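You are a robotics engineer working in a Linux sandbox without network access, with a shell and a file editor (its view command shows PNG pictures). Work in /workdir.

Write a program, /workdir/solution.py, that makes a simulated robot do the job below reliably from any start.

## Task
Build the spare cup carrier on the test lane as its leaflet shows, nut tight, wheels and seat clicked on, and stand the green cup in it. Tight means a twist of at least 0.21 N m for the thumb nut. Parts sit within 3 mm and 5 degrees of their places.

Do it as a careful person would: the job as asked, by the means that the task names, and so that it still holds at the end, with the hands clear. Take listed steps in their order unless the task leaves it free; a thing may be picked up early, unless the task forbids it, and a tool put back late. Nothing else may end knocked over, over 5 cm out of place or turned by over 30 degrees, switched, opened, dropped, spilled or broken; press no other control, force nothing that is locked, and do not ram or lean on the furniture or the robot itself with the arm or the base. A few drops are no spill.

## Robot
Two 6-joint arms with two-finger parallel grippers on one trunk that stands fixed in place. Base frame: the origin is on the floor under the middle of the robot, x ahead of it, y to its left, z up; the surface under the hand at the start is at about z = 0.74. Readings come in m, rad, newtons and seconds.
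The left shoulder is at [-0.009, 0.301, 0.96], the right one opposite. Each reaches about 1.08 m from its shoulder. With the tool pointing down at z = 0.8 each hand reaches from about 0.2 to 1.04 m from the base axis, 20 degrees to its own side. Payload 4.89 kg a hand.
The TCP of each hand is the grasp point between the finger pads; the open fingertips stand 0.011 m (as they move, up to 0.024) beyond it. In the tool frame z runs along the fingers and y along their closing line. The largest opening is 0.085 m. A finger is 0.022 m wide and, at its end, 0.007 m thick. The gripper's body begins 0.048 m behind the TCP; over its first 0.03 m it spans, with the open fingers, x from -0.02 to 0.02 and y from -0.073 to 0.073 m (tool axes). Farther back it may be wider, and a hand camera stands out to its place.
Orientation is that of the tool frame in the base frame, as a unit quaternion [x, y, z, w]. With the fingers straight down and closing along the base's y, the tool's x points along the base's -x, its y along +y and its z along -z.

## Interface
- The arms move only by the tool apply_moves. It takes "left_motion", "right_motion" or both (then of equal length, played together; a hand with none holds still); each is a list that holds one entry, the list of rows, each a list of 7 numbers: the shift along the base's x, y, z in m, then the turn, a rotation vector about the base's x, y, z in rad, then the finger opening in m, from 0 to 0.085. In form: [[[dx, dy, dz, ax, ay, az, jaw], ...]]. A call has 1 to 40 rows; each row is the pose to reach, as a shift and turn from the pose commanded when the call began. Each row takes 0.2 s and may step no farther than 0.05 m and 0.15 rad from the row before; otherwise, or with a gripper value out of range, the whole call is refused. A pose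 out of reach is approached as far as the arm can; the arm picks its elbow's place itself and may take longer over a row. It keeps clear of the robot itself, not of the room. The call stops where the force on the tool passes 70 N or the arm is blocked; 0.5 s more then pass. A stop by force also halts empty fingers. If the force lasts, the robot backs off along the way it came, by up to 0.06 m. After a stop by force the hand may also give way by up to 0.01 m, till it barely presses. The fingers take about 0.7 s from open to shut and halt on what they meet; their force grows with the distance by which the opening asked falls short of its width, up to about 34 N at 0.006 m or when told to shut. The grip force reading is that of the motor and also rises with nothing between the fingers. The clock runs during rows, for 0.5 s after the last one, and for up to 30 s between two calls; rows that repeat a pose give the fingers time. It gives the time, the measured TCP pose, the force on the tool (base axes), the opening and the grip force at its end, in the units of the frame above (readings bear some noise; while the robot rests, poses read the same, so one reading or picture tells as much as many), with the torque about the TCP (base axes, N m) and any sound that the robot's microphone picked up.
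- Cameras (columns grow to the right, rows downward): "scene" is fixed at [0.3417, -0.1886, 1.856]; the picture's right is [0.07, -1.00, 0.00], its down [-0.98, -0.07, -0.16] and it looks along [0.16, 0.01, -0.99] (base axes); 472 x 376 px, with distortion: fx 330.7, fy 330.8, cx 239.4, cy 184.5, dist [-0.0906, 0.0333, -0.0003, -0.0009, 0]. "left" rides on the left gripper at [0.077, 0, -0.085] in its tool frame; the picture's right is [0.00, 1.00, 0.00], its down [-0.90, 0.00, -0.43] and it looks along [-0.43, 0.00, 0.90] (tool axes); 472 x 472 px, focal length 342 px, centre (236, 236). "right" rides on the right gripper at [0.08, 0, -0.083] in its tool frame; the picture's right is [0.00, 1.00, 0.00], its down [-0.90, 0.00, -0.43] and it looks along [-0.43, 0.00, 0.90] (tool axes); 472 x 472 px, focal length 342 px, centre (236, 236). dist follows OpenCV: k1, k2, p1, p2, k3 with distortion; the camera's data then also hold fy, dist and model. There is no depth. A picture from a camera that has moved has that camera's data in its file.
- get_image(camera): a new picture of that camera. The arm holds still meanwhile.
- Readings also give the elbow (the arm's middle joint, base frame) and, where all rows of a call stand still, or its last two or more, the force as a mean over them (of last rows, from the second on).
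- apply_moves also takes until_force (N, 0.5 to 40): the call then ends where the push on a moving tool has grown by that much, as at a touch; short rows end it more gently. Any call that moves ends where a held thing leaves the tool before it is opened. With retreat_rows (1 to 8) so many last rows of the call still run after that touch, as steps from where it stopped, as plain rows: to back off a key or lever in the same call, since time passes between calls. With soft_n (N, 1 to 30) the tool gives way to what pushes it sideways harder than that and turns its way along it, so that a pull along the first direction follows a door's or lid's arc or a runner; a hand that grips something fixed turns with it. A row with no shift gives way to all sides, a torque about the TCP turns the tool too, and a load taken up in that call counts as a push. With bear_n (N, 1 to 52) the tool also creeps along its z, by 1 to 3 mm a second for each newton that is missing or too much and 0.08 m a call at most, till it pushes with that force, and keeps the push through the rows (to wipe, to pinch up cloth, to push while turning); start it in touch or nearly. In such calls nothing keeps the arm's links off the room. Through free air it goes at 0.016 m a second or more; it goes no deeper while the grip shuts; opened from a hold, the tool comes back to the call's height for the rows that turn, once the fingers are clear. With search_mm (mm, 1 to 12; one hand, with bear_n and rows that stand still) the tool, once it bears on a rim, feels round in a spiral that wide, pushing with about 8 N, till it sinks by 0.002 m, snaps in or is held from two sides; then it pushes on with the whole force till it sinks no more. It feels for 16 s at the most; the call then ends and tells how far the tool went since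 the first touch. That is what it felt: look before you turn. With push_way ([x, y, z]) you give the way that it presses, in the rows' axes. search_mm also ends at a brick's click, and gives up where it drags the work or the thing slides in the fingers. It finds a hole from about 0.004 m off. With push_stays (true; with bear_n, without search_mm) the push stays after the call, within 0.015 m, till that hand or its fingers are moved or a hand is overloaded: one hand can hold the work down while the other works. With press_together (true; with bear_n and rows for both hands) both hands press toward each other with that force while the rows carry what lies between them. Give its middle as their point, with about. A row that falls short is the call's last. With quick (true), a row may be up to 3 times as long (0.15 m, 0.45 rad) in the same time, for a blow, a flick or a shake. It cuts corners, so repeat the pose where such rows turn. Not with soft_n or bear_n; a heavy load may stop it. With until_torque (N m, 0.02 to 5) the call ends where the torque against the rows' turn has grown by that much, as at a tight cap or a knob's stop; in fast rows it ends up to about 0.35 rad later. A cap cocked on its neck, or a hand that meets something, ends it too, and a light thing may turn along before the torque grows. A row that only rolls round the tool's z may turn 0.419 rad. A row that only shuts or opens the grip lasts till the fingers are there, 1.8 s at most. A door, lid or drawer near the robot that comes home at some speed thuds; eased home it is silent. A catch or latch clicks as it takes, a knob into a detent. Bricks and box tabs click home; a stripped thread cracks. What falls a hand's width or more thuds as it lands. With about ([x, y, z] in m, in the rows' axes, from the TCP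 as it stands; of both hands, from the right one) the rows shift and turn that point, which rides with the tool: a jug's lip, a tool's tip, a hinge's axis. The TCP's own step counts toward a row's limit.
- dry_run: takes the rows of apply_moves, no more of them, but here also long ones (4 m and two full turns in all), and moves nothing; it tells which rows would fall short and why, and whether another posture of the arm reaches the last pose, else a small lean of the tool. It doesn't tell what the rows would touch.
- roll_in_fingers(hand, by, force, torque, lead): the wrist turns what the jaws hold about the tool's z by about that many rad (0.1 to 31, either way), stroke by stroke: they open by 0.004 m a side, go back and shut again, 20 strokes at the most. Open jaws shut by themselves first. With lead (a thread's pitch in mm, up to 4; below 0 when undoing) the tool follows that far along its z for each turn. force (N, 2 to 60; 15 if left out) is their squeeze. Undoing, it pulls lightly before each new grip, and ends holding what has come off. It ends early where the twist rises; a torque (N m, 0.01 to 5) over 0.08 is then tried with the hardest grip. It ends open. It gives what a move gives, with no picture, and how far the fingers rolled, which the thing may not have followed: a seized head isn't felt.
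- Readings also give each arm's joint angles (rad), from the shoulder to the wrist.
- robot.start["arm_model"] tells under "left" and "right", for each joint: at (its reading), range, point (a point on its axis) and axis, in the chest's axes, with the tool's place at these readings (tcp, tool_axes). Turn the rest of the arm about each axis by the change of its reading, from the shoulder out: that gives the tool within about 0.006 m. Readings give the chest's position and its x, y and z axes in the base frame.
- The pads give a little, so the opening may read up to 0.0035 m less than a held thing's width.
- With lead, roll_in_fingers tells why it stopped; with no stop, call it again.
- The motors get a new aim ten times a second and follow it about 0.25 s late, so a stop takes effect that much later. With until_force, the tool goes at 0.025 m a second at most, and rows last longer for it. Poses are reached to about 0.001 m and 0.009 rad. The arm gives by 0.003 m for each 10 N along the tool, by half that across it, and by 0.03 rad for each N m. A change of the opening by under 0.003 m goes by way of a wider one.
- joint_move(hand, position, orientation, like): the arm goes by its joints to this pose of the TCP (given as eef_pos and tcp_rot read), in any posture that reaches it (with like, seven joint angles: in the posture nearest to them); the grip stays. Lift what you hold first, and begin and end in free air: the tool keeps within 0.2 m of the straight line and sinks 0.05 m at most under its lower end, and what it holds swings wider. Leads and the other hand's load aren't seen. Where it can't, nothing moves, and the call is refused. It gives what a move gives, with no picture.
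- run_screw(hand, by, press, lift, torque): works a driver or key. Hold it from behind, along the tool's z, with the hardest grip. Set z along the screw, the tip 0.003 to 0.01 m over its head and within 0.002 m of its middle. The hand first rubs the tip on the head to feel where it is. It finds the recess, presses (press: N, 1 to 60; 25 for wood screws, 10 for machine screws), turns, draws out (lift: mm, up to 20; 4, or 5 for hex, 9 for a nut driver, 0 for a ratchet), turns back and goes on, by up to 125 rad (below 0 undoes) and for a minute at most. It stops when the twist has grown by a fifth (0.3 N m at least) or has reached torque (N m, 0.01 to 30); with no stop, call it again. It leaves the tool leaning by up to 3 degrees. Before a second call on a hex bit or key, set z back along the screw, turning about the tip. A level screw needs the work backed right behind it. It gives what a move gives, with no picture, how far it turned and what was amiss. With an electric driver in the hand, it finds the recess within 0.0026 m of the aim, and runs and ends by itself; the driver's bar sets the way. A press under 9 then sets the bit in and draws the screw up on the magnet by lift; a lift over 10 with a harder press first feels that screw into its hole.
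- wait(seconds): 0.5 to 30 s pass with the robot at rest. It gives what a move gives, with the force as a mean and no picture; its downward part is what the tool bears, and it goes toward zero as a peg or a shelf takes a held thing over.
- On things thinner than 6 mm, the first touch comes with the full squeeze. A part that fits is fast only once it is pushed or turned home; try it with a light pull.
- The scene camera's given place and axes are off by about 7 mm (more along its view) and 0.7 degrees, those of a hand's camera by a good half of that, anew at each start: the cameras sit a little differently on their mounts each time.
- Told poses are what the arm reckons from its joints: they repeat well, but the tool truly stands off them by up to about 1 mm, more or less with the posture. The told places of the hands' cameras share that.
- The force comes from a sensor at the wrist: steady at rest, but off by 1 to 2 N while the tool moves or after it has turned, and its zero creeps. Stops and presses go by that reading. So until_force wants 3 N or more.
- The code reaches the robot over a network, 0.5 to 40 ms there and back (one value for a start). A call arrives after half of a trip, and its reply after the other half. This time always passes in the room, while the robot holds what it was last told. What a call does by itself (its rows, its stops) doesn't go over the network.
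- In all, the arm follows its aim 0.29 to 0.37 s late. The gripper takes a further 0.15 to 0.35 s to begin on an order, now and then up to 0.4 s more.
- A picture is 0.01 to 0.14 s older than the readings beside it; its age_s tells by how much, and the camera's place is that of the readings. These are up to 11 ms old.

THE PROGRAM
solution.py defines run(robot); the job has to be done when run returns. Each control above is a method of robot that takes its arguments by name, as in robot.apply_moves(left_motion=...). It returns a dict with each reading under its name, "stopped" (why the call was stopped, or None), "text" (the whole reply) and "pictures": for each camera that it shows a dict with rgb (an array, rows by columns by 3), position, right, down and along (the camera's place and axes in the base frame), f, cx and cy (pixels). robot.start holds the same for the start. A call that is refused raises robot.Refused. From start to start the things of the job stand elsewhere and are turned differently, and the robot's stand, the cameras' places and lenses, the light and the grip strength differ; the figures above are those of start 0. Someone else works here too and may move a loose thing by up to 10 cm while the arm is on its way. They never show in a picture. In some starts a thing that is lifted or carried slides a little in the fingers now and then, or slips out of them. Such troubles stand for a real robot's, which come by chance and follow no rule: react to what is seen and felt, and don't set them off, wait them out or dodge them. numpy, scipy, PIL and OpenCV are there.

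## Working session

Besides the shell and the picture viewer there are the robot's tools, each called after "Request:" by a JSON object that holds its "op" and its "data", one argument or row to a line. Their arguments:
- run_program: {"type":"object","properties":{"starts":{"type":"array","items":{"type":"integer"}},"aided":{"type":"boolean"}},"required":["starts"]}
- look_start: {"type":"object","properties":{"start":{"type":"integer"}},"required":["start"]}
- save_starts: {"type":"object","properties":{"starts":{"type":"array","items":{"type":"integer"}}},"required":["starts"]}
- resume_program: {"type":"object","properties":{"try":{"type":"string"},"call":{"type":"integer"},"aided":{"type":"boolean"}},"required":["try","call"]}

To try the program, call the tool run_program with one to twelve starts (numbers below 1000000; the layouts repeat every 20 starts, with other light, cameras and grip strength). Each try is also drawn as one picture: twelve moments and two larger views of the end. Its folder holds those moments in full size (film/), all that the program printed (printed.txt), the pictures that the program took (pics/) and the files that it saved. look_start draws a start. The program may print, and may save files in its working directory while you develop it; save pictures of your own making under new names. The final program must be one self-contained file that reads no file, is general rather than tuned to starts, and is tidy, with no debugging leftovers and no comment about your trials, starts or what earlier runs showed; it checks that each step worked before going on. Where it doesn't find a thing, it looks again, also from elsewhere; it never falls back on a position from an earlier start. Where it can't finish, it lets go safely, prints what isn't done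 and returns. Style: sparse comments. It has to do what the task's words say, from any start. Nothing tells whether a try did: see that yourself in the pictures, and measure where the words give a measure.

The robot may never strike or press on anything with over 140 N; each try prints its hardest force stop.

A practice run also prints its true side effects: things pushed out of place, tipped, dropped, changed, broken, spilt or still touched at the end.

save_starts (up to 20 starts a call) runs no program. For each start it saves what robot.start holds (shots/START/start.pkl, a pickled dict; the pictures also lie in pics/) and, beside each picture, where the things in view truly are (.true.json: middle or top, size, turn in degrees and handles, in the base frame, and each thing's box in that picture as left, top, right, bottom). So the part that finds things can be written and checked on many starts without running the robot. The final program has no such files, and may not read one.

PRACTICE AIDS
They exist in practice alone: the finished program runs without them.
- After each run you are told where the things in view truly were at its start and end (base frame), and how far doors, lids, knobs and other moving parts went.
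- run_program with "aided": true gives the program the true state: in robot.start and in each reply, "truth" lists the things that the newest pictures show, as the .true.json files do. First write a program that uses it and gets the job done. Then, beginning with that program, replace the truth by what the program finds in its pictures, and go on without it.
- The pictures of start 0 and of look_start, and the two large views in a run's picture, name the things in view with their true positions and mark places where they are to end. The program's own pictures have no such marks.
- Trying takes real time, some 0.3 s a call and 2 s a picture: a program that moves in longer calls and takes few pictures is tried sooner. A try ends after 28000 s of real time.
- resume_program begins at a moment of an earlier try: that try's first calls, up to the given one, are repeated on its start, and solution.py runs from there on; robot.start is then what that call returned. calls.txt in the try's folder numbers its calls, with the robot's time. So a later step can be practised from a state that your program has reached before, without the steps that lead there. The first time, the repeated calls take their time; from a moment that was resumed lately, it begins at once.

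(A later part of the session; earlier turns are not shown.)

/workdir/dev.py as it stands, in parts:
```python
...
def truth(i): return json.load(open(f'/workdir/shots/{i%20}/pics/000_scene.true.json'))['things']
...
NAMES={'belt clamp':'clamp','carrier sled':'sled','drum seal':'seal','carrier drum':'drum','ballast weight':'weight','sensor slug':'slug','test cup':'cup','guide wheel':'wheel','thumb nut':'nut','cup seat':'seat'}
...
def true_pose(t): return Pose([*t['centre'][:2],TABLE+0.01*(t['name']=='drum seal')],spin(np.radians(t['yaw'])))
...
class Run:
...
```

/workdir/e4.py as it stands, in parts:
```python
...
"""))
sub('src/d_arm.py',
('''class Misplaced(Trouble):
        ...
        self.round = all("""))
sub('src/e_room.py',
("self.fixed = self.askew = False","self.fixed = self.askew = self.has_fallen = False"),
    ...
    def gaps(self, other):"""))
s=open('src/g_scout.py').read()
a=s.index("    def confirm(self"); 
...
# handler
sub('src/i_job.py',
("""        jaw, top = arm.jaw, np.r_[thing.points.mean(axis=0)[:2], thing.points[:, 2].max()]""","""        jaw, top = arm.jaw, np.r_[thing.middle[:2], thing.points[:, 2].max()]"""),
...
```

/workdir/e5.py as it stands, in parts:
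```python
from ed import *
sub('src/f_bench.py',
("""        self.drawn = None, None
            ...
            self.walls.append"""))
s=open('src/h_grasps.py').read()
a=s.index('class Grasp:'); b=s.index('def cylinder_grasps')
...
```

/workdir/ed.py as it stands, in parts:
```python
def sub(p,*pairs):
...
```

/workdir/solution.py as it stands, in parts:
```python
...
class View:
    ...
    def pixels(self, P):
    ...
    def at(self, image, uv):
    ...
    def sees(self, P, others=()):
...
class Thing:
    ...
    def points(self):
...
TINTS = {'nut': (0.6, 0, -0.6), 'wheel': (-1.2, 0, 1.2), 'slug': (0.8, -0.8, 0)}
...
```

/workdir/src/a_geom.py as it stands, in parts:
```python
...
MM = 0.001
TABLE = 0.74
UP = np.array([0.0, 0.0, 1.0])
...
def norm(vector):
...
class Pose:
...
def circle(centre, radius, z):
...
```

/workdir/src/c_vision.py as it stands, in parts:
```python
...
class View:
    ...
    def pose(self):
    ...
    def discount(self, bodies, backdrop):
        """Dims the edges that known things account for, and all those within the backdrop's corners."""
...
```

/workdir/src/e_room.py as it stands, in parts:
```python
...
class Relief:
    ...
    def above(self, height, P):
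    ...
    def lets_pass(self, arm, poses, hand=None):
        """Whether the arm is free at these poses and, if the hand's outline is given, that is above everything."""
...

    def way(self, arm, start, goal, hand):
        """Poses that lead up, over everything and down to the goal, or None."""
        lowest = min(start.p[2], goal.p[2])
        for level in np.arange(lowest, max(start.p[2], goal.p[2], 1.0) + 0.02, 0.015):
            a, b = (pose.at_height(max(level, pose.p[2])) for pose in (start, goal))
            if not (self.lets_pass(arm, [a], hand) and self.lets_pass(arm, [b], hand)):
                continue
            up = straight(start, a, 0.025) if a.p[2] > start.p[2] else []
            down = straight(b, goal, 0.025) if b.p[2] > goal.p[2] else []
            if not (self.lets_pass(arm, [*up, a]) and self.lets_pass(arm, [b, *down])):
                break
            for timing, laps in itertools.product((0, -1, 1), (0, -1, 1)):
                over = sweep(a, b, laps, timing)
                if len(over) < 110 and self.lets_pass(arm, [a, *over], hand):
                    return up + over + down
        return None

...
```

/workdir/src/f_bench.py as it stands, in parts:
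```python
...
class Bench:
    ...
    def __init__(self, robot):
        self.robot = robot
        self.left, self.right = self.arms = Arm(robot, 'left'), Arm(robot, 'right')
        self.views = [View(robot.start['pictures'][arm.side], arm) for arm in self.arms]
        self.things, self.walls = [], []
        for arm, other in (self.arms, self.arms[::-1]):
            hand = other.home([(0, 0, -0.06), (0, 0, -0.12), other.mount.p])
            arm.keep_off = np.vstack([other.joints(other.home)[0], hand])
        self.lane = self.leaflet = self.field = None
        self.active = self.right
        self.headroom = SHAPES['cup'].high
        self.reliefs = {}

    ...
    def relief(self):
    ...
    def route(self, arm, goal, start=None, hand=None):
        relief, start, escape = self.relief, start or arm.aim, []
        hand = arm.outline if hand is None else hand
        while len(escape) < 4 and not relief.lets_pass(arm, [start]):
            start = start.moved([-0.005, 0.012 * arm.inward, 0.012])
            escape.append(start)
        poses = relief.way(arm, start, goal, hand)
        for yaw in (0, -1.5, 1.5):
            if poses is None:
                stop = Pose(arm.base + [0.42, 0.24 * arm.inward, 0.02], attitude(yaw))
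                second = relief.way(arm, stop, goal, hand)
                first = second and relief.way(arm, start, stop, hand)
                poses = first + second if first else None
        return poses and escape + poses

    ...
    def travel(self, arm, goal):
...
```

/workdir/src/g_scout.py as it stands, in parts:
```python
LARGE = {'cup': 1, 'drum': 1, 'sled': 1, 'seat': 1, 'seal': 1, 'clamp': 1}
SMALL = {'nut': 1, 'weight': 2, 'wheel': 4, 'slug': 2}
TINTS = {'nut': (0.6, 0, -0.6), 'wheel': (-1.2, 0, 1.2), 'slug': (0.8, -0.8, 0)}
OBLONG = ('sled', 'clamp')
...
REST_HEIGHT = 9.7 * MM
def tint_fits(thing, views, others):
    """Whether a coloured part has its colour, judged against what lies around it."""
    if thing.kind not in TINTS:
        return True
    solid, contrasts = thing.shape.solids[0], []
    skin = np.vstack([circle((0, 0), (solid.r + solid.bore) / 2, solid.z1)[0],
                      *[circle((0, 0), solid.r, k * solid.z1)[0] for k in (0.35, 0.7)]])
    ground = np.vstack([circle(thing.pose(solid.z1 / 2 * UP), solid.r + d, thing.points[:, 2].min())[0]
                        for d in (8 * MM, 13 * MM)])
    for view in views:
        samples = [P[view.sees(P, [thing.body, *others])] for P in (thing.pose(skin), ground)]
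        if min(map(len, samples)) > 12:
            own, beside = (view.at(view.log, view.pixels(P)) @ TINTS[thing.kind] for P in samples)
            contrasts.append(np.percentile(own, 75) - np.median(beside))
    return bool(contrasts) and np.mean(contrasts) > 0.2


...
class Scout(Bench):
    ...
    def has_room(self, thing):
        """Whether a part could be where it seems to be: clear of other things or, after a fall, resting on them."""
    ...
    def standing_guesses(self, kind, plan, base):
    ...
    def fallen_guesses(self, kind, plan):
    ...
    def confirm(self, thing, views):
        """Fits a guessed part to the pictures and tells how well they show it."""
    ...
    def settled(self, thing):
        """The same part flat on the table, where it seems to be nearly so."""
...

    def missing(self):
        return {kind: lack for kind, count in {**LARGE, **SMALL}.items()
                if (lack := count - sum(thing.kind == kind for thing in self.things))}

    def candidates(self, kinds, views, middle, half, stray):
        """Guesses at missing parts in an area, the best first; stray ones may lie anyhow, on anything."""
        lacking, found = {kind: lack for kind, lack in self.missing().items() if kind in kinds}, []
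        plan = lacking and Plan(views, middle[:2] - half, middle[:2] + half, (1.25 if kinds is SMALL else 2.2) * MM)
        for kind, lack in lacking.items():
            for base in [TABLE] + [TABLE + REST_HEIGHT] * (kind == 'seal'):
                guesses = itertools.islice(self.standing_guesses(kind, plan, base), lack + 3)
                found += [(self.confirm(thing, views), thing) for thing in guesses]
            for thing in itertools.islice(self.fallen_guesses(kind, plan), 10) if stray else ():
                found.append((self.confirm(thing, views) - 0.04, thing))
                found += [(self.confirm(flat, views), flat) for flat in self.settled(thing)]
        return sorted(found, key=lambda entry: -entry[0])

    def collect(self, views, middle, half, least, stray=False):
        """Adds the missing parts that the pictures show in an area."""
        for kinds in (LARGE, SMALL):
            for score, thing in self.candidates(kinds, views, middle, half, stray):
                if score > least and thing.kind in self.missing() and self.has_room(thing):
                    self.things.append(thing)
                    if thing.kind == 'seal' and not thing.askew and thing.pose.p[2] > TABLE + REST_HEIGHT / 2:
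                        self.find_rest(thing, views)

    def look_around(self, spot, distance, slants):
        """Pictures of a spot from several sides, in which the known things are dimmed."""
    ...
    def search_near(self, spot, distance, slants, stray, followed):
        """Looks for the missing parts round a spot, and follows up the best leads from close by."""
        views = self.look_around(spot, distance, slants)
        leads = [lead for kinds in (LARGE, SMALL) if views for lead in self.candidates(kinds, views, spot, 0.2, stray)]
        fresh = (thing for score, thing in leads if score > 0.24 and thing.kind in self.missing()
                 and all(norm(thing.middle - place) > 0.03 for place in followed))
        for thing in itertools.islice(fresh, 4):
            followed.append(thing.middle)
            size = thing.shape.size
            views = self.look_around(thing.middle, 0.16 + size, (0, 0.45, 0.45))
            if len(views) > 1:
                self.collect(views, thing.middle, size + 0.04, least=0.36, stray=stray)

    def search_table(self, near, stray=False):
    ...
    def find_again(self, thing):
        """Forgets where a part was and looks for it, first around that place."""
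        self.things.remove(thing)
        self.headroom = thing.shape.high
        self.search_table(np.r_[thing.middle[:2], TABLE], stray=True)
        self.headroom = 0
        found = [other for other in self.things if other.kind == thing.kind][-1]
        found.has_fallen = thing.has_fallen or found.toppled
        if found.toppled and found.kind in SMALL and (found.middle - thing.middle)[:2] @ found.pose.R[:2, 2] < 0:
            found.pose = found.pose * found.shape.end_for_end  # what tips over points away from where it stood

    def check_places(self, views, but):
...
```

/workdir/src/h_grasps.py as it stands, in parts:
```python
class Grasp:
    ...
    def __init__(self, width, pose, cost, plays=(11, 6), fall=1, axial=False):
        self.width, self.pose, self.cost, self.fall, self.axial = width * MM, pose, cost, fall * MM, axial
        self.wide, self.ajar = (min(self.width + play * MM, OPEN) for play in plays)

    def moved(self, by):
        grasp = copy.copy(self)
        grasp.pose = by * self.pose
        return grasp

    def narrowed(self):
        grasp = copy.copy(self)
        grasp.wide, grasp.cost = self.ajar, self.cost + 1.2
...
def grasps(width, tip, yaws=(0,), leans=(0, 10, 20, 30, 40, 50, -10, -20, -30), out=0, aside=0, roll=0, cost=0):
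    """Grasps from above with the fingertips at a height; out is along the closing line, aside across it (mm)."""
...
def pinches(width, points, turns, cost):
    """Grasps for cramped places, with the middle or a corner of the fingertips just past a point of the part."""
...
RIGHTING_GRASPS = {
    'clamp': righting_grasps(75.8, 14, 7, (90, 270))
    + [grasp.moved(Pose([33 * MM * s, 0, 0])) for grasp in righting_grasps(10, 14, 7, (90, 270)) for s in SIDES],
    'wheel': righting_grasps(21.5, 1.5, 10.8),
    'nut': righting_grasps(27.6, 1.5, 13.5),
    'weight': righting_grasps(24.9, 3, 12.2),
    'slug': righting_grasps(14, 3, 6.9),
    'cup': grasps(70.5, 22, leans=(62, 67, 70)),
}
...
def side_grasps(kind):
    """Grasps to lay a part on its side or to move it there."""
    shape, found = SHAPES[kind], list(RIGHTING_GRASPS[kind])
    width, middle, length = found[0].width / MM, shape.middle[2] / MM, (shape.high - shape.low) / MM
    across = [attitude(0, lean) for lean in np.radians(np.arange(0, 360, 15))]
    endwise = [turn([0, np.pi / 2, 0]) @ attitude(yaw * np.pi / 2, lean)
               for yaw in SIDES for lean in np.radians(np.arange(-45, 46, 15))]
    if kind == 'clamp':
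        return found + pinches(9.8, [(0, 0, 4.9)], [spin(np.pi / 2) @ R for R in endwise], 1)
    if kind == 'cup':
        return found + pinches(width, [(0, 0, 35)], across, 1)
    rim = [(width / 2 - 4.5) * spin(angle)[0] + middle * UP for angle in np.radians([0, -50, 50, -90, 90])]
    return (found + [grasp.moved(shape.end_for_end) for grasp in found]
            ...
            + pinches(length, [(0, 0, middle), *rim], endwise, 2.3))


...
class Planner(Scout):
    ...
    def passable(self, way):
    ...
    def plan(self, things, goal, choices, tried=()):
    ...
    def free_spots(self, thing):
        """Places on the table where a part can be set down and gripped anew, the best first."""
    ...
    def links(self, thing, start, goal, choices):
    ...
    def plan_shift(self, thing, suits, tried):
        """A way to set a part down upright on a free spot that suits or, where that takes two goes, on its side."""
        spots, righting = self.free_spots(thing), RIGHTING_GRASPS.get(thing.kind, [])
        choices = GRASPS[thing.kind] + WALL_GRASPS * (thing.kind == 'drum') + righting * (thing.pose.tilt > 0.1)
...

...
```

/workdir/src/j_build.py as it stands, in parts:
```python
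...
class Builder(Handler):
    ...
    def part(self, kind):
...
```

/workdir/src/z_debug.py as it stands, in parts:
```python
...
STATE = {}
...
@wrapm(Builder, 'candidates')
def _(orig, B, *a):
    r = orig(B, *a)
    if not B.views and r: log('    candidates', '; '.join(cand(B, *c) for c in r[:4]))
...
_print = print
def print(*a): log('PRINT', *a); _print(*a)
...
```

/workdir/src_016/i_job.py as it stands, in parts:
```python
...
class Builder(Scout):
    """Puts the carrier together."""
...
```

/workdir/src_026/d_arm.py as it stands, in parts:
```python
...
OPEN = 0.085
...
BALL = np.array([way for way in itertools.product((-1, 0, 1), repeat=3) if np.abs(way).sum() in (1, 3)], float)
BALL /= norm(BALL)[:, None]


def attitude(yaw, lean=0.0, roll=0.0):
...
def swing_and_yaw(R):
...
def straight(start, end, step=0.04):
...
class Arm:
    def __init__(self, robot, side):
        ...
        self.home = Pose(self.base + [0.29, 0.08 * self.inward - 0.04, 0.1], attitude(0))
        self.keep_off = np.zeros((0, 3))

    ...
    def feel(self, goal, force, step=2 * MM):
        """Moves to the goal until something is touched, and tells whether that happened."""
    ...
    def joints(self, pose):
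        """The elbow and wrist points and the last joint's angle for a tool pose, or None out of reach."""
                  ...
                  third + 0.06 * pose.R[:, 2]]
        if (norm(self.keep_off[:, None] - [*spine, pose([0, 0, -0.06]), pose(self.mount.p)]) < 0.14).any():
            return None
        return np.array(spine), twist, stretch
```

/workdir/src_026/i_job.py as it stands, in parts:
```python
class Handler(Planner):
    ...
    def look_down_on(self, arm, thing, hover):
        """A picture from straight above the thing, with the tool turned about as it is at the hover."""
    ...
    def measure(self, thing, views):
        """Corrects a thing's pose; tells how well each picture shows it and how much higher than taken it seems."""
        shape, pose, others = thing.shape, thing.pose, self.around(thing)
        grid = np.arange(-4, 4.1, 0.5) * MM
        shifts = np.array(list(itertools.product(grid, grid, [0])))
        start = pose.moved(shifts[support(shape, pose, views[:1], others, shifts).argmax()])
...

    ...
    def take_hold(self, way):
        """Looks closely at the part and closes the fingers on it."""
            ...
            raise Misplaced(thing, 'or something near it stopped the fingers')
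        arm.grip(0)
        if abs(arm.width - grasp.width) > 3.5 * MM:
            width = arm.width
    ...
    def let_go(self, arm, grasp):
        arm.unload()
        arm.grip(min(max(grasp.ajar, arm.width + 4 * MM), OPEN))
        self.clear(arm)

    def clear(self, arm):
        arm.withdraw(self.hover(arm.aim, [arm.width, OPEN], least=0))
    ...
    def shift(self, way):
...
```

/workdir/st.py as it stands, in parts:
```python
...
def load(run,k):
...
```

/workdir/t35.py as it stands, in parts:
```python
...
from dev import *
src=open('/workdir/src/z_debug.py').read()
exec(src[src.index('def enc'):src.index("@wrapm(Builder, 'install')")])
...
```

```bash
cd /workdir && cat > edit1.py <<'E'
from ed import *
sub('src/d_arm.py',
("""        if (norm(self.keep_off[:, None] - [*spine, pose([0, 0, -0.06]), pose(self.mount.p)]) < 0.14).any():
            return None
""","""        folded = (norm(spine[:7] - pose([0, 0, -0.1])) < 0.132).any()
        if folded or (norm(self.keep_off[:, None] - [*spine, pose([0, 0, -0.06]), pose(self.mount.p)]) < 0.14).any():
            return None
"""),
("""BALL /= norm(BALL)[:, None]
""","""BALL /= norm(BALL)[:, None]
TRUNK = np.array(list(itertools.product([0.11], np.linspace(-0.42, 0.42, 13), (0.8, 0.88, 0.96))))
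"""),
("self.keep_off = np.zeros((0, 3))","self.keep_off = TRUNK"))
sub('src/f_bench.py',
("np.vstack([other.joints(other.home)[0], hand])","np.vstack([TRUNK, other.joints(other.home)[0], hand])"),
("""        relief, start, escape = self.relief, start or arm.aim, []
        hand = arm.outline if hand is None else hand
        while len(escape) < 4 and not relief.lets_pass(arm, [start]):
            start = start.moved([-0.005, 0.012 * arm.inward, 0.012])
            escape.append(start)
""","""        relief, hand = self.relief, arm.outline if hand is None else hand
        escape = [] if start else relief.way_out(arm, arm.aim, hand)
        start = escape[-1] if escape else start or arm.aim
"""))
sub('src/e_room.py',
("""    def way(self, arm, start, goal, hand):
""","""    def tops_out(self, arm, pose, hand):
        \"\"\"Whether the hand can go straight up from a pose till it is above everything.\"\"\"
        raised = (pose.moved(z * UP) for z in np.arange(0, 0.3, 0.015))
        free = itertools.takewhile(lambda above: self.lets_pass(arm, [above]), raised)
        return any(self.lets_pass(arm, [above], hand) for above in free)

    def way_out(self, arm, start, hand):
        \"\"\"Poses that lead inward, back and toward upright from where the hand cannot go straight up.\"\"\"
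        if self.tops_out(arm, start, hand):
            return []
        swing, back = swing_and_yaw(start.R)[0], (arm.base - start.p) / norm(arm.base - start.p)
        ways, least = (np.array([-0.4, arm.inward, 1]), back + 0.3 * UP), min(self.above(self.bare, start(hand)), 0)
        for far, way, righting in itertools.product((0.012, 0.025, 0.05, 0.1), ways, (0, 0.5, 1)):
            poses = straight(start, start.moved(far * way, -righting * swing), 0.012)
            if self.tops_out(arm, poses[-1], hand) and all(self.above(self.bare, p(hand)) >= least for p in poses):
                return poses
        return []

    def way(self, arm, start, goal, hand):
"""))
sub('src/g_scout.py',
("'slug': (0.8, -0.8, 0)}","'slug': (0.8, -0.8, 0), 'cup': (-0.8, 1.2, -0.4)}"),
("""    solid, contrasts = thing.shape.solids[0], []
    skin = np.vstack([circle((0, 0), (solid.r + solid.bore) / 2, solid.z1)[0],
                      *[circle((0, 0), solid.r, k * solid.z1)[0] for k in (0.35, 0.7)]])
""","""    solid, contrasts = thing.shape.solids[-1], []
    skin = np.vstack([circle((0, 0), (solid.r + solid.bore) / 2, solid.z1)[0],
                      *[circle((0, 0), solid.foot + k * (solid.r - solid.foot), k * solid.z1)[0] for k in (0.35, 0.7)]])
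"""),
("""    def missing(self):
""","""    def rate(self, thing, views):
        \"\"\"A guess and, if it is askew, its flat likes, each fitted to the pictures and scored.\"\"\"
        rated = [(self.confirm(thing, views) - 0.04 * thing.askew, thing)]
        return rated + [(self.confirm(flat, views), flat) for flat in self.settled(thing) if thing.askew]

    def missing(self):
"""),
("""    def candidates(self, kinds, views, middle, half, stray):
""","""    def candidates(self, kinds, views, middle, half, stray, leads=()):
"""),
("""            for base in [TABLE] + [TABLE + REST_HEIGHT] * (kind == 'seal'):
                guesses = itertools.islice(self.standing_guesses(kind, plan, base), lack + 3)
                found += [(self.confirm(thing, views), thing) for thing in guesses]
            for thing in itertools.islice(self.fallen_guesses(kind, plan), 10) if stray else ():
                found.append((self.confirm(thing, views) - 0.04, thing))
                found += [(self.confirm(flat, views), flat) for flat in self.settled(thing)]
""","""            guesses = [lead for lead in leads if lead.kind == kind]
            for base in [TABLE] + [TABLE + REST_HEIGHT] * (kind == 'seal'):
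                guesses += itertools.islice(self.standing_guesses(kind, plan, base), lack + 3)
            guesses += itertools.islice(self.fallen_guesses(kind, plan), 10) if stray else ()
            found += [entry for thing in guesses for entry in self.rate(thing, views)]
"""),
("""    def collect(self, views, middle, half, least, stray=False):
""","""    def collect(self, views, middle, half, least, stray=False, leads=()):
"""),
("self.candidates(kinds, views, middle, half, stray):\n                if score > least","self.candidates(kinds, views, middle, half, stray, leads):\n                if score > least"),
("""        fresh = (thing for score, thing in leads if score > 0.24 and thing.kind in self.missing()
                 and all(norm(thing.middle - place) > 0.03 for place in followed))
        for thing in itertools.islice(fresh, 4):
            followed.append(thing.middle)
            size = thing.shape.size
            views = self.look_around(thing.middle, 0.16 + size, (0, 0.45, 0.45))
            if len(views) > 1:
                self.collect(views, thing.middle, size + 0.04, least=0.36, stray=stray)
""","""        fresh = ((score, lead) for score, lead in leads if score > 0.24 and lead.kind in self.missing()
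                 and self.has_room(lead)
                 and all(norm(lead.middle - place) > 0.03 or score > old + 0.07 for old, place in followed))
        for score, lead in itertools.islice(fresh, 4):
            followed.append((score, lead.middle))
            size = lead.shape.size
            views = self.look_around(lead.middle, 0.16 + 1.5 * size, (0, 0.45, 0.45))
            if len(views) > 1:
                self.collect(views, lead.middle, size + 0.04, least=0.36, stray=stray, leads=[lead])
"""),
("""        if found.toppled and found.kind in SMALL and (found.middle - thing.middle)[:2] @ found.pose.R[:2, 2] < 0:
            found.pose = found.pose * found.shape.end_for_end  # what tips over points away from where it stood
""","""        # Small parts look alike from both ends; one that tips over points away from where it stood.
        pointing = thing.pose.R[:, 2] if thing.toppled else (found.middle - thing.middle) * found.toppled
        if found.kind in SMALL and pointing @ found.pose.R[:, 2] < -0.2 * norm(pointing):
            found.pose = found.pose * found.shape.end_for_end
"""))
sub('src/h_grasps.py',
("spots, righting = self.free_spots(thing), RIGHTING","spots, righting = self.free_spots(thing)[len(tried):], RIGHTING"))
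sub('src/i_job.py',
("""        grid = np.arange(-4, 4.1, 0.5) * MM
""","""        grid = np.arange(-4, 4.1, 0.5) * MM if not thing.toppled else np.arange(-12, 12.1, 0.75) * MM  # it may roll
"""))
E
python3 edit1.py && ./build.sh && python3 -c "
import pickle
k,n,_=pickle.load(open('runs/027_start45/state0.pkl','rb'));print(k,n)"
cat > debug_cfg.py <<'E'
STATE['resume'] = '/workdir/runs/027_start45/state0.pkl'
def experiment(B, step):
    for a, o in (B.arms, B.arms[::-1]): a.keep_off = np.vstack([TRUNK, a.keep_off])
    cup = B.part('cup')
    way = B.plan_shift(cup, lambda s: True, []) if not B.plan([cup], cup.pose, RIGHTING_GRASPS['cup']) else None
    if way:
        way = B.plan_shift(cup, lambda s: B.links(cup, s, s, RIGHTING_GRASPS['cup']), []); B.shift(way)
    way = B.plan([cup], cup.pose, RIGHTING_GRASPS['cup']); arm = way.arm
    grip = arm.grip
    def gentle(jaw):
        if jaw: return grip(jaw)
        for ask in [74, 72, 71, 70.2, 69.4, 68.6, 67.8, 67, 66, 65, 64]:
            grip(ask * MM); r = arm.robot.last
            _print(ask, round(arm.width / MM, 2), r[arm.side + '_grasp_force'], [l for l in r['text'].splitlines() if 'heard' in l], r['t'])
        raise SystemExit
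    arm.grip = gentle
    B.take_hold(way)
Builder.install = experiment
E
```

```text
2103 solution.py
0 53
```

Request:
{"op": "resume_program", "data": {
  "try": "027_start45",
  "call": 53,
  "aided": true
}}

```text
start 45: the program ran to its end; ended at 104 s after 0 calls; force stops 0; side effects: none; picture: runs/029_start45/film.png
truly, at the start (base frame, m): belt clamp middle [0.465, -0.45, 0.761], turned 118.0 degrees; carrier sled middle [0.55, 0.199, 0.761], turned -16.0 degrees; drum seal middle [0.772, 0.034, 0.752], turned -79.0 degrees; carrier drum middle [0.763, 0.298, 0.759], turned -77.0 degrees; ballast weight middle [0.733, -0.115, 0.751], turned 78.0 degrees; sensor slug middle [0.554, -0.526, 0.753], turned 118.0 degrees; ballast weight middle [0.49, -0.054, 0.751], turned -72.0 degrees; sensor slug middle [0.841, -0.344, 0.753], turned 17.0 degrees; test cup middle [0.745, -0.473, 0.793], turned -64.0 degrees; guide wheel middle [0.457, -0.138, 0.747], turned -85.0 degrees; guide wheel middle [0.574, -0.452, 0.747], turned -3.0 degrees; guide wheel middle [0.513, -0.223, 0.747], turned 6.0 degrees; guide wheel middle [0.719, -0.183, 0.747], turned -122.0 degrees; thumb nut middle [0.57, -0.332, 0.747], turned -177.0 degrees; cup seat middle [0.707, -0.298, 0.754], turned 90.0 degrees; orange valve cap middle [0.562, 0.42, 0.756], turned 90.0 degrees
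truly, at the end (base frame, m): belt clamp middle [0.465, -0.45, 0.761], turned 118.0 degrees; carrier sled middle [0.55, 0.199, 0.761], turned -16.0 degrees; drum seal middle [0.772, 0.034, 0.752], turned -79.0 degrees; carrier drum middle [0.763, 0.298, 0.759], turned -77.0 degrees; ballast weight middle [0.733, -0.115, 0.751], turned 78.0 degrees; sensor slug middle [0.554, -0.526, 0.753], turned 118.0 degrees; ballast weight middle [0.49, -0.054, 0.751], turned -72.0 degrees; sensor slug middle [0.841, -0.344, 0.753], turned 17.0 degrees; test cup middle [0.745, -0.473, 0.793], turned -64.0 degrees; guide wheel middle [0.457, -0.138, 0.747], turned -85.0 degrees; guide wheel middle [0.574, -0.452, 0.747], turned -3.0 degrees; guide wheel middle [0.513, -0.223, 0.747], turned 6.0 degrees; guide wheel middle [0.719, -0.183, 0.747], turned -122.0 degrees; thumb nut middle [0.57, -0.332, 0.747], turned -177.0 degrees; cup seat middle [0.707, -0.298, 0.754], turned 90.0 degrees; orange valve cap middle [0.562, 0.42, 0.756], turned 90.0 degrees
AttributeError: 'NoneType' object has no attribute 'arm'
calls 53 sim 0 cpu 1 MB 176
```

```bash
cd /workdir && cat runs/029_start45/log.txt | tail -12; cat > t41.py <<'E'
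from t35 import *
for run in ['027_start4%d'%i for i in range(6)]:
    B=load(run,0)
    for a in B.arms: a.keep_off=np.vstack([TRUNK,a.keep_off])
    cup=B.part('cup'); G=RIGHTING_GRASPS['cup']
    sp=B.free_spots(cup); print(run,len(sp),[i for i,s in enumerate(sp[:80]) if B.links(cup,s,s,G)], B.plan([cup],cup.pose,G), [(g.pose.p*1000).round() for g in G])
E
OMP_NUM_THREADS=1 python3 t41.py
```

```text
  File "solution.py", line 1932, in run
    phase()
    ~~~~~^^
  File "solution.py", line 1930, in <lambda>
    for phase in (lambda: builder.build(steps), builder.retire):
                          ~~~~~~~~~~~~~^^^^^^^
  File "solution.py", line 2086, in build
    while steps: B.install(steps[0]); steps.pop(0)
                 ~~~~~~~~~^^^^^^^^^^
  File "<string>", line 8, in experiment
AttributeError: 'NoneType' object has no attribute 'arm'

027_start40 4 [0, 1, 2, 3] None [array([10.,  0., 39.]), array([12.,  0., 38.]), array([12.,  0., 38.])]
027_start41 0 [] None [array([10.,  0., 39.]), array([12.,  0., 38.]), array([12.,  0., 38.])]
027_start42 0 [] None [array([10.,  0., 39.]), array([12.,  0., 38.]), array([12.,  0., 38.])]
027_start43 1 [0] None [array([10.,  0., 39.]), array([12.,  0., 38.]), array([12.,  0., 38.])]
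027_start44 1 [0] None [array([10.,  0., 39.]), array([12.,  0., 38.]), array([12.,  0., 38.])]
027_start45 0 [] None [array([10.,  0., 39.]), array([12.,  0., 38.]), array([12.,  0., 38.])]
```

```bash
cd /workdir && sed -i 's/027_start45/027_start40/' debug_cfg.py && python3 -c "
import pickle
k,n,_=pickle.load(open('runs/027_start40/state0.pkl','rb'));print(k,n)"
```

```text
0 52
```

Request:
{"op": "resume_program", "data": {
  "try": "027_start40",
  "call": 52,
  "aided": true
}}

```text
start 40: the program ran to its end; ended at 137 s after 17 calls; force stops 0; side effects: none; picture: runs/030_start40/film.png
truly, at the start (base frame, m): belt clamp middle [0.518, -0.437, 0.761], turned 54.0 degrees; carrier sled middle [0.383, 0.128, 0.761], turned -124.0 degrees; drum seal middle [0.723, -0.013, 0.752], turned -83.0 degrees; carrier drum middle [0.74, 0.245, 0.759], turned -139.0 degrees; ballast weight middle [0.496, -0.138, 0.751], turned -125.0 degrees; sensor slug middle [0.595, -0.409, 0.753], turned 137.0 degrees; ballast weight middle [0.429, -0.435, 0.751], turned 8.0 degrees; sensor slug middle [0.359, -0.475, 0.753], turned 48.0 degrees; test cup middle [0.704, -0.361, 0.793], turned 147.0 degrees; guide wheel middle [0.866, -0.394, 0.747], turned -52.0 degrees; guide wheel middle [0.392, -0.042, 0.747], turned 163.0 degrees; guide wheel middle [0.713, -0.475, 0.747], turned 23.0 degrees; guide wheel middle [0.819, -0.353, 0.747], turned -7.0 degrees; thumb nut middle [0.445, -0.27, 0.747], turned 50.0 degrees; cup seat middle [0.712, -0.187, 0.754], turned 93.0 degrees; seal rest middle [0.723, -0.013, 0.745], turned -83.0 degrees
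truly, at the end (base frame, m): belt clamp middle [0.518, -0.437, 0.761], turned 54.0 degrees; carrier sled middle [0.383, 0.128, 0.761], turned -124.0 degrees; drum seal middle [0.723, -0.013, 0.752], turned -83.0 degrees; carrier drum middle [0.74, 0.245, 0.759], turned -139.0 degrees; ballast weight middle [0.496, -0.138, 0.751], turned -125.0 degrees; sensor slug middle [0.595, -0.409, 0.753], turned 137.0 degrees; ballast weight middle [0.429, -0.435, 0.751], turned 8.0 degrees; sensor slug middle [0.359, -0.475, 0.753], turned 48.0 degrees; test cup middle [0.653, 0.121, 0.793], turned -177.0 degrees; guide wheel middle [0.866, -0.394, 0.747], turned -52.0 degrees; guide wheel middle [0.392, -0.042, 0.747], turned 163.0 degrees; guide wheel middle [0.819, -0.353, 0.747], turned -7.0 degrees; thumb nut middle [0.445, -0.27, 0.747], turned 50.0 degrees; cup seat middle [0.712, -0.187, 0.754], turned 93.0 degrees; seal rest middle [0.723, -0.013, 0.745], turned -83.0 degrees; pilot lens middle [0.607, 0.42, 0.751], turned 90.0 degrees
AttributeError: 'NoneType' object has no attribute 'arm'
calls 69 sim 137 cpu 7 MB 401
```

```bash
cd /workdir && cat > t41.py <<'E'
from t35 import *
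B=load('027_start40',0)
for a in B.arms: a.keep_off=np.vstack([TRUNK,a.keep_off])
cup=B.part('cup'); G=RIGHTING_GRASPS['cup']
for s in B.free_spots(cup):
    cup.pose=s; ws=list(B.ways([cup],cup.pose,G,[])); print(s.p,len(ws),[w.arm.side[0] for w in ws[:40]],[int(bool(B.passable(w))) for w in ws[:40]])
E
OMP_NUM_THREADS=1 python3 t41.py
```

```text
[0.6524 0.12   0.74  ] 0 [] []
[0.6224 0.15   0.74  ] 0 [] []
[0.5924 0.15   0.74  ] 0 [] []
[0.5624 0.15   0.74  ] 0 [] []
```

```bash
cd /workdir && for d in runs/0[0-2]*; do f=$d/log.txt; [ -f $f ] || continue; s=$(grep -c "STEP" $f); l=$(grep -B12 "left the tool" $f | grep " pick " | tail -3 | awk '{print $5}' | tr '\n' ' '); p=$(grep -o "the [a-z]* has slipped" $f | awk '{print $2}' | tr '\n' ' '); [ $s -gt 3 ] && echo "$(basename $d) steps $s | $l | $p"; done
```

```text
013_start0 steps 15 |  | 
014_start1 steps 12 |  | 
014_start2 steps 9 |  | 
014_start3 steps 14 | sled wheel  | 
014_start5 steps 14 |  | 
014_start6 steps 15 |  | 
016_start1 steps 7 |  | 
016_start2 steps 7 |  | 
016_start3 steps 7 |  | 
016_start6 steps 7 |  | 
016_start7 steps 7 |  | 
016_start8 steps 7 |  | 
018_start22 steps 15 |  | 
019_start20 steps 15 |  | 
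019_start21 steps 7 |  | 
019_start23 steps 7 | wheel seal  | 
019_start25 steps 7 |  | seal seal 
019_start26 steps 7 |  | 
019_start29 steps 7 | wheel seal  | 
020_start21 steps 9 | nut nut nut  | 
020_start23 steps 15 |  | 
020_start24 steps 6 |  | 
020_start26 steps 15 |  | 
020_start27 steps 15 |  | 
020_start28 steps 15 |  | 
025_start30 steps 15 |  | 
025_start31 steps 5 | wheel wheel  | 
025_start33 steps 9 | drum drum nut  | 
025_start34 steps 15 |  | 
025_start35 steps 10 | sled drum weight  | 
026_start21 steps 7 | seal  | 
026_start32 steps 13 |  | 
026_start33 steps 15 | drum nut  | 
026_start35 steps 15 |  | 
026_start36 steps 15 | wheel  | 
027_start40 steps 4 |  | 
027_start41 steps 15 | drum weight  | 
027_start42 steps 7 |  | 
027_start43 steps 8 |  | 
027_start44 steps 6 |  | 
027_start45 steps 15 |  | 
```

```bash
cd /workdir && cat > debug_cfg.py <<'E'
STATE['resume'] = '/workdir/runs/027_start40/state0.pkl'
def experiment(B, step):
    for a, o in (B.arms, B.arms[::-1]): a.keep_off = np.vstack([TRUNK, a.keep_off])
    cup = B.part('cup')
    way = B.plan_shift(cup, lambda s: B.links(cup, s, s, RIGHTING_GRASPS['cup']), []); B.shift(way)
    B.measure(cup, [B.look_down_on(way.arm, cup, way.arm.aim)])
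    B.things.remove(cup)
    way = B.plan([cup], cup.pose, RIGHTING_GRASPS['cup']); arm = way.arm
    B.things.append(cup)
    tool = way.start * way.grasp.pose; back = tool * Pose([0, 0, -0.035])
    arm.jaw = OPEN
    B.travel(arm, back.moved(0.1 * UP)); arm.feel(back, 5, 4 * MM); arm.feel(tool, 5)
    for ask in [75, 73, 72, 71, 70.2, 69.4, 68.6, 67.8, 67, 66, 65, 64]:
        arm.grip(ask * MM); r = arm.robot.last
        _print(ask, round(arm.width / MM, 2), r[arm.side + '_grasp_force'], [l for l in r['text'].splitlines() if 'heard' in l], r['t'])
    raise SystemExit
Builder.install = experiment
E
```

```text
(no output)
```

Request:
{"op": "resume_program", "data": {
  "try": "027_start40",
  "call": 52,
  "aided": true
}}

```text
start 40: the program ran to its end; ended at 168 s after 34 calls; force stops 0; side effects: lc cup is still touched; picture: runs/031_start40/film.png
truly, at the start (base frame, m): belt clamp middle [0.518, -0.437, 0.761], turned 54.0 degrees; carrier sled middle [0.383, 0.128, 0.761], turned -124.0 degrees; drum seal middle [0.723, -0.013, 0.752], turned -83.0 degrees; carrier drum middle [0.74, 0.245, 0.759], turned -139.0 degrees; ballast weight middle [0.496, -0.138, 0.751], turned -125.0 degrees; sensor slug middle [0.595, -0.409, 0.753], turned 137.0 degrees; ballast weight middle [0.429, -0.435, 0.751], turned 8.0 degrees; sensor slug middle [0.359, -0.475, 0.753], turned 48.0 degrees; test cup middle [0.704, -0.361, 0.793], turned 147.0 degrees; guide wheel middle [0.866, -0.394, 0.747], turned -52.0 degrees; guide wheel middle [0.392, -0.042, 0.747], turned 163.0 degrees; guide wheel middle [0.713, -0.475, 0.747], turned 23.0 degrees; guide wheel middle [0.819, -0.353, 0.747], turned -7.0 degrees; thumb nut middle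 [0.445, -0.27, 0.747], turned 50.0 degrees; cup seat middle [0.712, -0.187, 0.754], turned 93.0 degrees; seal rest middle [0.723, -0.013, 0.745], turned -83.0 degrees
truly, at the end (base frame, m): belt clamp middle [0.518, -0.437, 0.761], turned 54.0 degrees; carrier sled middle [0.383, 0.128, 0.761], turned -124.0 degrees; drum seal middle [0.723, -0.013, 0.752], turned -83.0 degrees; carrier drum middle [0.74, 0.245, 0.759], turned -139.0 degrees; ballast weight middle [0.496, -0.138, 0.751], turned -125.0 degrees; sensor slug middle [0.595, -0.409, 0.753], turned 137.0 degrees; ballast weight middle [0.429, -0.435, 0.751], turned 8.0 degrees; sensor slug middle [0.359, -0.475, 0.753], turned 48.0 degrees; test cup middle [0.652, 0.12, 0.793], turned -176.0 degrees; guide wheel middle [0.866, -0.394, 0.747], turned -52.0 degrees; guide wheel middle [0.392, -0.042, 0.747], turned 163.0 degrees; guide wheel middle [0.819, -0.353, 0.747], turned -7.0 degrees; thumb nut middle [0.445, -0.27, 0.747], turned 50.0 degrees; cup seat middle [0.712, -0.187, 0.754], turned 93.0 degrees; seal rest middle [0.723, -0.013, 0.745], turned -83.0 degrees; carrier leaflet middle [0.898, -0.095, 0.873], turned -90.0 degrees
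75 75.2 0.1 [] 153.9
73 73.3 0.1 [] 155.3
72 73.3 0.1 [] 156.2
71 71.7 0.1 [] 158.0
70.2 70.7 0.1 [] 159.4
69.4 70.7 0.0 [] 160.2
68.6 70.4 2.9 [] 162.2
67.8 69.4 3.7 [] 163.0
67 69.4 4.1 [] 163.9
66 68.8 7.2 [] 165.1
65 68.5 8.6 [] 166.6
64 67.8 10.0 [] 168.0
calls 86 sim 168 cpu 6 MB 385
```

```bash
cd /workdir && : > debug_cfg.py && cat > edit2.py <<'E'
from ed import *
sub('src/h_grasps.py',
("""        self.wide, self.ajar = (min(self.width + play * MM, OPEN) for play in plays)
""","""        self.wide, self.ajar = (min(self.width + play * MM, OPEN) for play in plays)
        self.frail = False

    def gentle(self):
        \"\"\"The same grasp for a part that gives under the squeeze and widens above the fingers.\"\"\"
        grasp = copy.copy(self)
        grasp.frail, grasp.ajar, grasp.wide = True, OPEN, OPEN
        return grasp
"""),
("    'cup': grasps(70.5, 22, leans=(62, 67, 70)),","    'cup': [grasp.gentle() for grasp in grasps(70.5, 22, leans=(62, 67, 70))],"),
("return found + pinches(width, [(0, 0, 35)], across, 1)","return found + [grasp.gentle() for grasp in pinches(width, [(0, 0, 42)], across, 1)]"))
sub('src/i_job.py',
("        arm.grip(0)\n","        arm.grip(grasp.width - 4.5 * MM if grasp.frail else 0)\n"),
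("""        arm.grip(min(max(grasp.ajar, arm.width + 4 * MM), OPEN))
""","""        arm.grip(min(max(grasp.ajar, arm.width + 4 * MM), OPEN))
        if grasp.frail:
            arm.feel(arm.aim * Pose(-0.035 * UP), 6, step=4 * MM)
"""))
E
python3 edit2.py && ./build.sh && cat > t42.py <<'E'
from dev import *
import solution
def contrast(thing,views):
    solid, contrasts = thing.shape.solids[-1], []
    skin = np.vstack([circle((0, 0), (solid.r + solid.bore) / 2, solid.z1)[0], *[circle((0, 0), solid.foot + k * (solid.r - solid.foot), k * solid.z1)[0] for k in (0.35, 0.7)]])
    ground = np.vstack([circle(thing.pose(solid.z1 / 2 * UP), solid.r + d, thing.points[:, 2].min())[0] for d in (8 * MM, 13 * MM)])
    for view in views:
        samples = [P[view.sees(P, [thing.body])] for P in (thing.pose(skin), ground)]
        if min(map(len, samples)) > 12:
            own, beside = (view.at(view.log, view.pixels(P)) for P in samples)
            T=TINTS['cup']; contrasts.append([np.percentile(own@T,75)-np.median(beside@T),*(np.median(own,0)-np.median(beside,0))])
    return np.array(contrasts)
seen=set()
for d in sorted(glob.glob('runs/0[12]*'))[::-1]:
    s=int(d.split('start')[1])
    if s in seen: continue
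    try: R=Run(d); assert len(R.files)>26
    except Exception: continue
    seen.add(s)
    t=[t for t in truth(s) if t['name']=='test cup']
    if not t: continue
    th=Thing('cup',true_pose(t[0])); vs=[v for v in (R.view(n) for n in range(18,27)) if v.sees(th.points[::5]).mean()>0.3]
    c=contrast(th,vs); print(d,len(c),c[:,0].round(2) if len(c) else '',c[:,1:].mean(0).round(2) if len(c) else '',flush=True)
E
OMP_NUM_THREADS=1 python3 t42.py
```

```text
2112 solution.py
runs/027_start45 2 [1.1  1.09] [-0.6  -0.16 -0.88]
runs/027_start44 2 [1.28 1.14] [-0.14  0.61 -0.49]
runs/027_start43 3 [1.07 0.94 1.06] [-0.76 -0.12 -0.83]
runs/027_start42 1 [1.07] [-0.84 -0.17 -1.13]
runs/027_start41 2 [0.84 1.04] [-0.25  0.06 -0.37]
runs/027_start40 3 [1.11 1.08 1.37] [-0.29  0.27 -0.51]
runs/026_start36 2 [0.66 1.01] [-0.16  0.07 -0.23]
runs/026_start35 2 [1.2  1.05] [-0.19  0.37 -0.34]
runs/026_start33 1 [1.31] [-0.04  0.68 -0.47]
runs/026_start32 2 [0.85 1.04] [-0.26  0.04 -0.37]
runs/026_start31 1 [1.07] [-0.39  0.33 -0.68]
runs/026_start21 2 [0.71 1.  ] [-0.14  0.1  -0.28]
runs/025_start34 3 [1.03 1.05 0.82] [-0.29  0.2  -0.35]
runs/025_start30 2 [0.34 0.44] [-0.4  -0.15 -0.43]
runs/020_start28 2 [0.85 0.16] [-0.16  0.16 -0.26]
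runs/020_start27 2 [1.04 1.1 ] [-0.35  0.27 -0.68]
runs/020_start26 2 [1.16 1.05] [-0.13  0.17 -0.29]
runs/020_start24 2 [1.18 1.2 ] [ 0.35  1.07 -0.05]
runs/020_start23 4 [0.47 1.09 1.17 1.1 ] [-0.62 -0.18 -0.62]
runs/019_start29 2 [0.72 1.05] [-0.27 -0.06 -0.38]
runs/019_start25 2 [1.22 1.09] [-0.66 -0.11 -0.82]
runs/019_start20 3 [1.13 1.08 1.21] [-0.22  0.32 -0.33]
runs/018_start22 2 [0.19 1.07] [-0.62 -0.19 -0.74]
runs/016_start8 2 [1.07 0.15] [-0.23  0.17 -0.33]
runs/016_start7 2 [0.98 1.07] [-0.26  0.18 -0.55]
runs/016_start6 2 [1.23 1.05] [-0.13  0.21 -0.33]
runs/016_start3 4 [0.43 1.13 0.88 1.05] [-0.61 -0.19 -0.61]
runs/016_start2 1 [0.17] [-0.43 -0.27 -0.38]
runs/016_start1 2 [0.79 1.04] [-0.27  0.12 -0.38]
runs/014_start5 2 [1.15 1.11] [-0.58 -0.12 -0.82]
runs/014_start4 2 [1.2  1.11] [-0.04  0.69 -0.35]
runs/013_start0 3 [1.04 1.13 1.14] [-0.24  0.37 -0.41]
```

```bash
cd /workdir && cat > t42.py <<'E'
from dev import *
def contrast(thing,views,own_hides):
    solid, contrasts = thing.shape.solids[-1], []
    skin = np.vstack([circle((0, 0), (solid.r + solid.bore) / 2, solid.z1)[0], *[circle((0, 0), solid.foot + k * (solid.r - solid.foot), k * solid.z1)[0] for k in (0.35, 0.7)]])
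    ground = np.vstack([circle(thing.pose(solid.z1 / 2 * UP), solid.r + d, thing.points[:, 2].min())[0] for d in (8 * MM, 13 * MM)])
    skin=thing.pose(skin)
    for view in views:
        samples = [skin[view.sees(skin,[thing.body]*own_hides)],ground[view.sees(ground, [thing.body])]]
        if min(map(len, samples)) > 12:
            own, beside = (view.at(view.log, view.pixels(P)) for P in samples)
            T=TINTS[thing.kind]; contrasts.append(np.percentile(own@T,75)-np.median(beside@T))
    return np.mean(contrasts) if contrasts else 9
def job(d):
    s=int(d.split('start')[1]); R=Run(d); V=[R.view(n) for n in range(2,27)]; out=d[5:]
    for kind in TINTS:
        r=[]
        for t in truth(s):
            if NAMES.get(t['name'])!=kind: continue
            th=Thing(kind,true_pose(t)); vs=[v for v in V if v.sees(th.points[::5]).mean()>0.3]
            r.append([contrast(th,vs,h) for h in (1,0)])
        if r: out+=f' {kind} {np.min(r,0).round(2)}'
    return out
ds={}
for d in sorted(glob.glob('runs/0[12]*')):
    try: assert len(Run(d).files)>26; ds[int(d.split('start')[1])]=d
    except Exception: pass
import multiprocessing; cv2.setNumThreads(1)
with multiprocessing.Pool(2) as p:
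    for l in p.imap(job,ds.values()): print(l)
E
OMP_NUM_THREADS=1 python3 t42.py
```

```text
013_start0 nut [0.79 0.79] wheel [0.76 0.73] slug [0.77 0.83] cup [1.1  1.11]
016_start1 nut [0.75 0.74] wheel [0.77 0.74] slug [0.77 0.77] cup [0.91 0.9 ]
016_start2 nut [0.71 0.71] wheel [0.64 0.67] slug [0.64 0.65] cup [0.17 0.22]
016_start3 nut [0.63 0.66] wheel [0.81 0.81] slug [0.84 0.83] cup [0.81 0.81]
014_start4 nut [0.74 0.74] wheel [0.63 0.62] slug [0.83 0.84] cup [1.16 1.16]
014_start5 nut [0.7  0.69] wheel [0.7  0.66] slug [0.91 0.92] cup [1.13 1.15]
016_start6 nut [0.77 0.78] wheel [0.84 0.81] slug [0.67 0.72] cup [1.14 1.17]
016_start7 nut [0.75 0.73] wheel [0.78 0.79] slug [0.71 0.74] cup [1.03 0.97]
016_start8 nut [0.77 0.78] wheel [0.75 0.72] slug [0.78 0.8 ] cup [0.61 0.98]
018_start22 nut [0.77 0.72] wheel [0.58 0.61] slug [0.6  0.61] cup [0.63 0.66]
019_start20 nut [0.78 0.77] wheel [0.84 0.81] slug [0.84 0.86] cup [1.14 1.16]
026_start21 nut [0.72 0.71] wheel [0.77 0.77] slug [0.77 0.77] cup [0.86 0.89]
020_start23 nut [0.75 0.75] wheel [0.83 0.82] slug [0.8 0.8] cup [0.81 0.91]
019_start25 nut [0.73 0.72] wheel [0.74 0.66] slug [0.89 0.89] cup [1.16 1.16]
020_start26 nut [0.79 0.8 ] wheel [0.86 0.82] slug [0.85 0.86] cup [1.1  1.13]
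019_start29 nut [0.49 0.52] wheel [0.72 0.6 ] slug [0.74 0.75] cup [0.89 0.82]
020_start24 nut [0.74 0.75] wheel [0.79 0.8 ] slug [0.75 0.75] cup [1.19 1.24]
020_start27 nut [0.77 0.77] wheel [0.75 0.75] slug [0.71 0.72] cup [1.07 1.16]
020_start28 nut [0.72 0.74] wheel [0.7  0.69] slug [0.79 0.79] cup [0.51 0.95]
025_start30 nut [0.73 0.74] wheel [0.58 0.56] slug [0.82 0.82] cup [0.39 0.58]
026_start31 nut [0.73 0.73] wheel [0.81 0.8 ] slug [0.7 0.7] cup [1.07 1.1 ]
026_start32 nut [0.71 0.7 ] wheel [0.79 0.79] slug [0.83 0.83] cup [0.95 0.98]
026_start33 nut [0.77 0.76] wheel [0.74 0.74] slug [0.55 0.55] cup [1.31 1.33]
025_start34 nut [0.83 0.76] wheel [0.53 0.58] slug [0.79 0.79] cup [0.97 1.  ]
026_start35 nut [0.77 0.8 ] wheel [0.54 0.53] slug [0.7 0.7] cup [1.09 1.11]
026_start36 nut [0.77 0.78] wheel [0.78 0.69] slug [0.83 0.84] cup [0.83 0.86]
027_start40 nut [0.8  0.81] wheel [0.78 0.77] slug [0.83 0.87] cup [1.18 1.17]
027_start41 nut [0.76 0.74] wheel [0.79 0.76] slug [0.78 0.78] cup [0.94 0.93]
027_start42 nut [0.78 0.77] wheel [0.59 0.62] slug [0.64 0.66] cup [1.07 1.07]
027_start43 nut [0.63 0.67] wheel [0.86 0.84] slug [0.86 0.89] cup [0.92 0.97]
027_start44 nut [0.75 0.77] wheel [0.63 0.62] slug [0.81 0.82] cup [1.21 1.22]
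027_start45 nut [0.74 0.73] wheel [0.7  0.67] slug [0.91 0.92] cup [1.1 1.1]
```

```bash
cd /workdir && python3 - <<'E'
from ed import *
sub('src/g_scout.py',("    if thing.kind not in TINTS:\n","    if thing.kind not in TINTS or thing.kind == 'cup' and not thing.toppled:\n"))
sub('src/z_debug.py',("def _(orig, B, *a):\n    r = orig(B, *a)","def _(orig, B, *a, **k):\n    r = orig(B, *a, **k)"))
E
./build.sh; cat > t43.py <<'E'
# far views -> lead -> close views
from t35 import *
def case2(a):
    run,k,kind,far,close=a.split(':'); B=load(run,int(k)); R=Run('runs/'+run)
    lost=[t for t in B.things if t.kind==kind and not t.fixed][0]; B.things.remove(lost); B.headroom=lost.shape.high
    def get(ns):
        vs=[R.view(int(n)) for n in ns.split(',')]
        for v in vs: v.discount([t.body for t in B.standing],B.leaflet.points)
        return vs
    vs=get(far); v=vs[0]; ray=v.pose.R@[0,-0.12,0.993]; spot=v.pose.p+ray*(TABLE-v.pose.p[2])/ray[2]
    K=LARGE if kind in LARGE else SMALL
    r=B.candidates(K,vs,spot,0.2,True); out=a
    for sc,t in r[:3]: out+=f"\n   far {sc:.2f} {(t.middle*1000).round()} tilt {np.degrees(t.pose.tilt):.0f} {'askew'*t.askew} {'room'*bool(B.has_room(t))}"
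    lead=r[0][1]; r=B.candidates(K,get(close),lead.middle,lead.shape.size+0.04,True,[lead])
    for sc,t in r[:3]: out+=f"\n   close {sc:.2f} {(t.middle*1000).round()} tilt {np.degrees(t.pose.tilt):.0f} {'askew'*t.askew} {'room'*bool(B.has_room(t))}"
    return out
import multiprocessing; cv2.setNumThreads(1)
with multiprocessing.Pool(2) as p:
    for l in p.imap(case2,sys.argv[1:]): print(l,flush=True)
E
OMP_NUM_THREADS=1 python3 t43.py 027_start43:7:drum:100,101:102,103,104 027_start44:0:cup:30,31:32,33,34 027_start43:7:drum:105,106:113,114,115 027_start44:0:cup:46,47:48,49,50
```

```text
2112 solution.py
027_start43:7:drum:100,101:102,103,104
   far 0.51 [686.  10. 774.] tilt 15 askew room
   far 0.24 [686.  14. 759.] tilt 0  room
   far 0.23 [688.  11. 779.] tilt 24 askew room
   close 0.53 [687.  11. 772.] tilt 14 askew room
   close 0.33 [688.  12. 777.] tilt 18 askew room
   close 0.27 [688.  11. 777.] tilt 21 askew room
027_start44:0:cup:30,31:32,33,34
   far 0.54 [ 530. -439.  777.] tilt 82  room
   far 0.44 [ 530. -438.  780.] tilt 85 askew room
   far 0.16 [ 553. -534.  784.] tilt 90 askew room
   close 0.49 [ 530. -440.  777.] tilt 82  room
   close 0.29 [ 528. -437.  783.] tilt 88 askew room
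   close 0.11 [ 561. -533.  785.] tilt 90 askew room
027_start43:7:drum:105,106:113,114,115
   far 0.62 [685.  12. 773.] tilt 15 askew room
   far 0.23 [689.  14. 759.] tilt 0  room
   close 0.49 [686.  11. 773.] tilt 15 askew room
   close 0.34 [688.  12. 775.] tilt 14 askew room
   close 0.22 [688.  12. 759.] tilt 0  room
027_start44:0:cup:46,47:48,49,50
   far 0.55 [ 530. -442.  777.] tilt 82  room
   far 0.50 [ 530. -443.  777.] tilt 82 askew room
   far 0.16 [ 535. -440.  782.] tilt 74 askew room
   close 0.64 [ 531. -443.  777.] tilt 82  room
   close 0.60 [ 531. -443.  778.] tilt 82 askew room
   close 0.55 [ 531. -443.  777.] tilt 82  room
```

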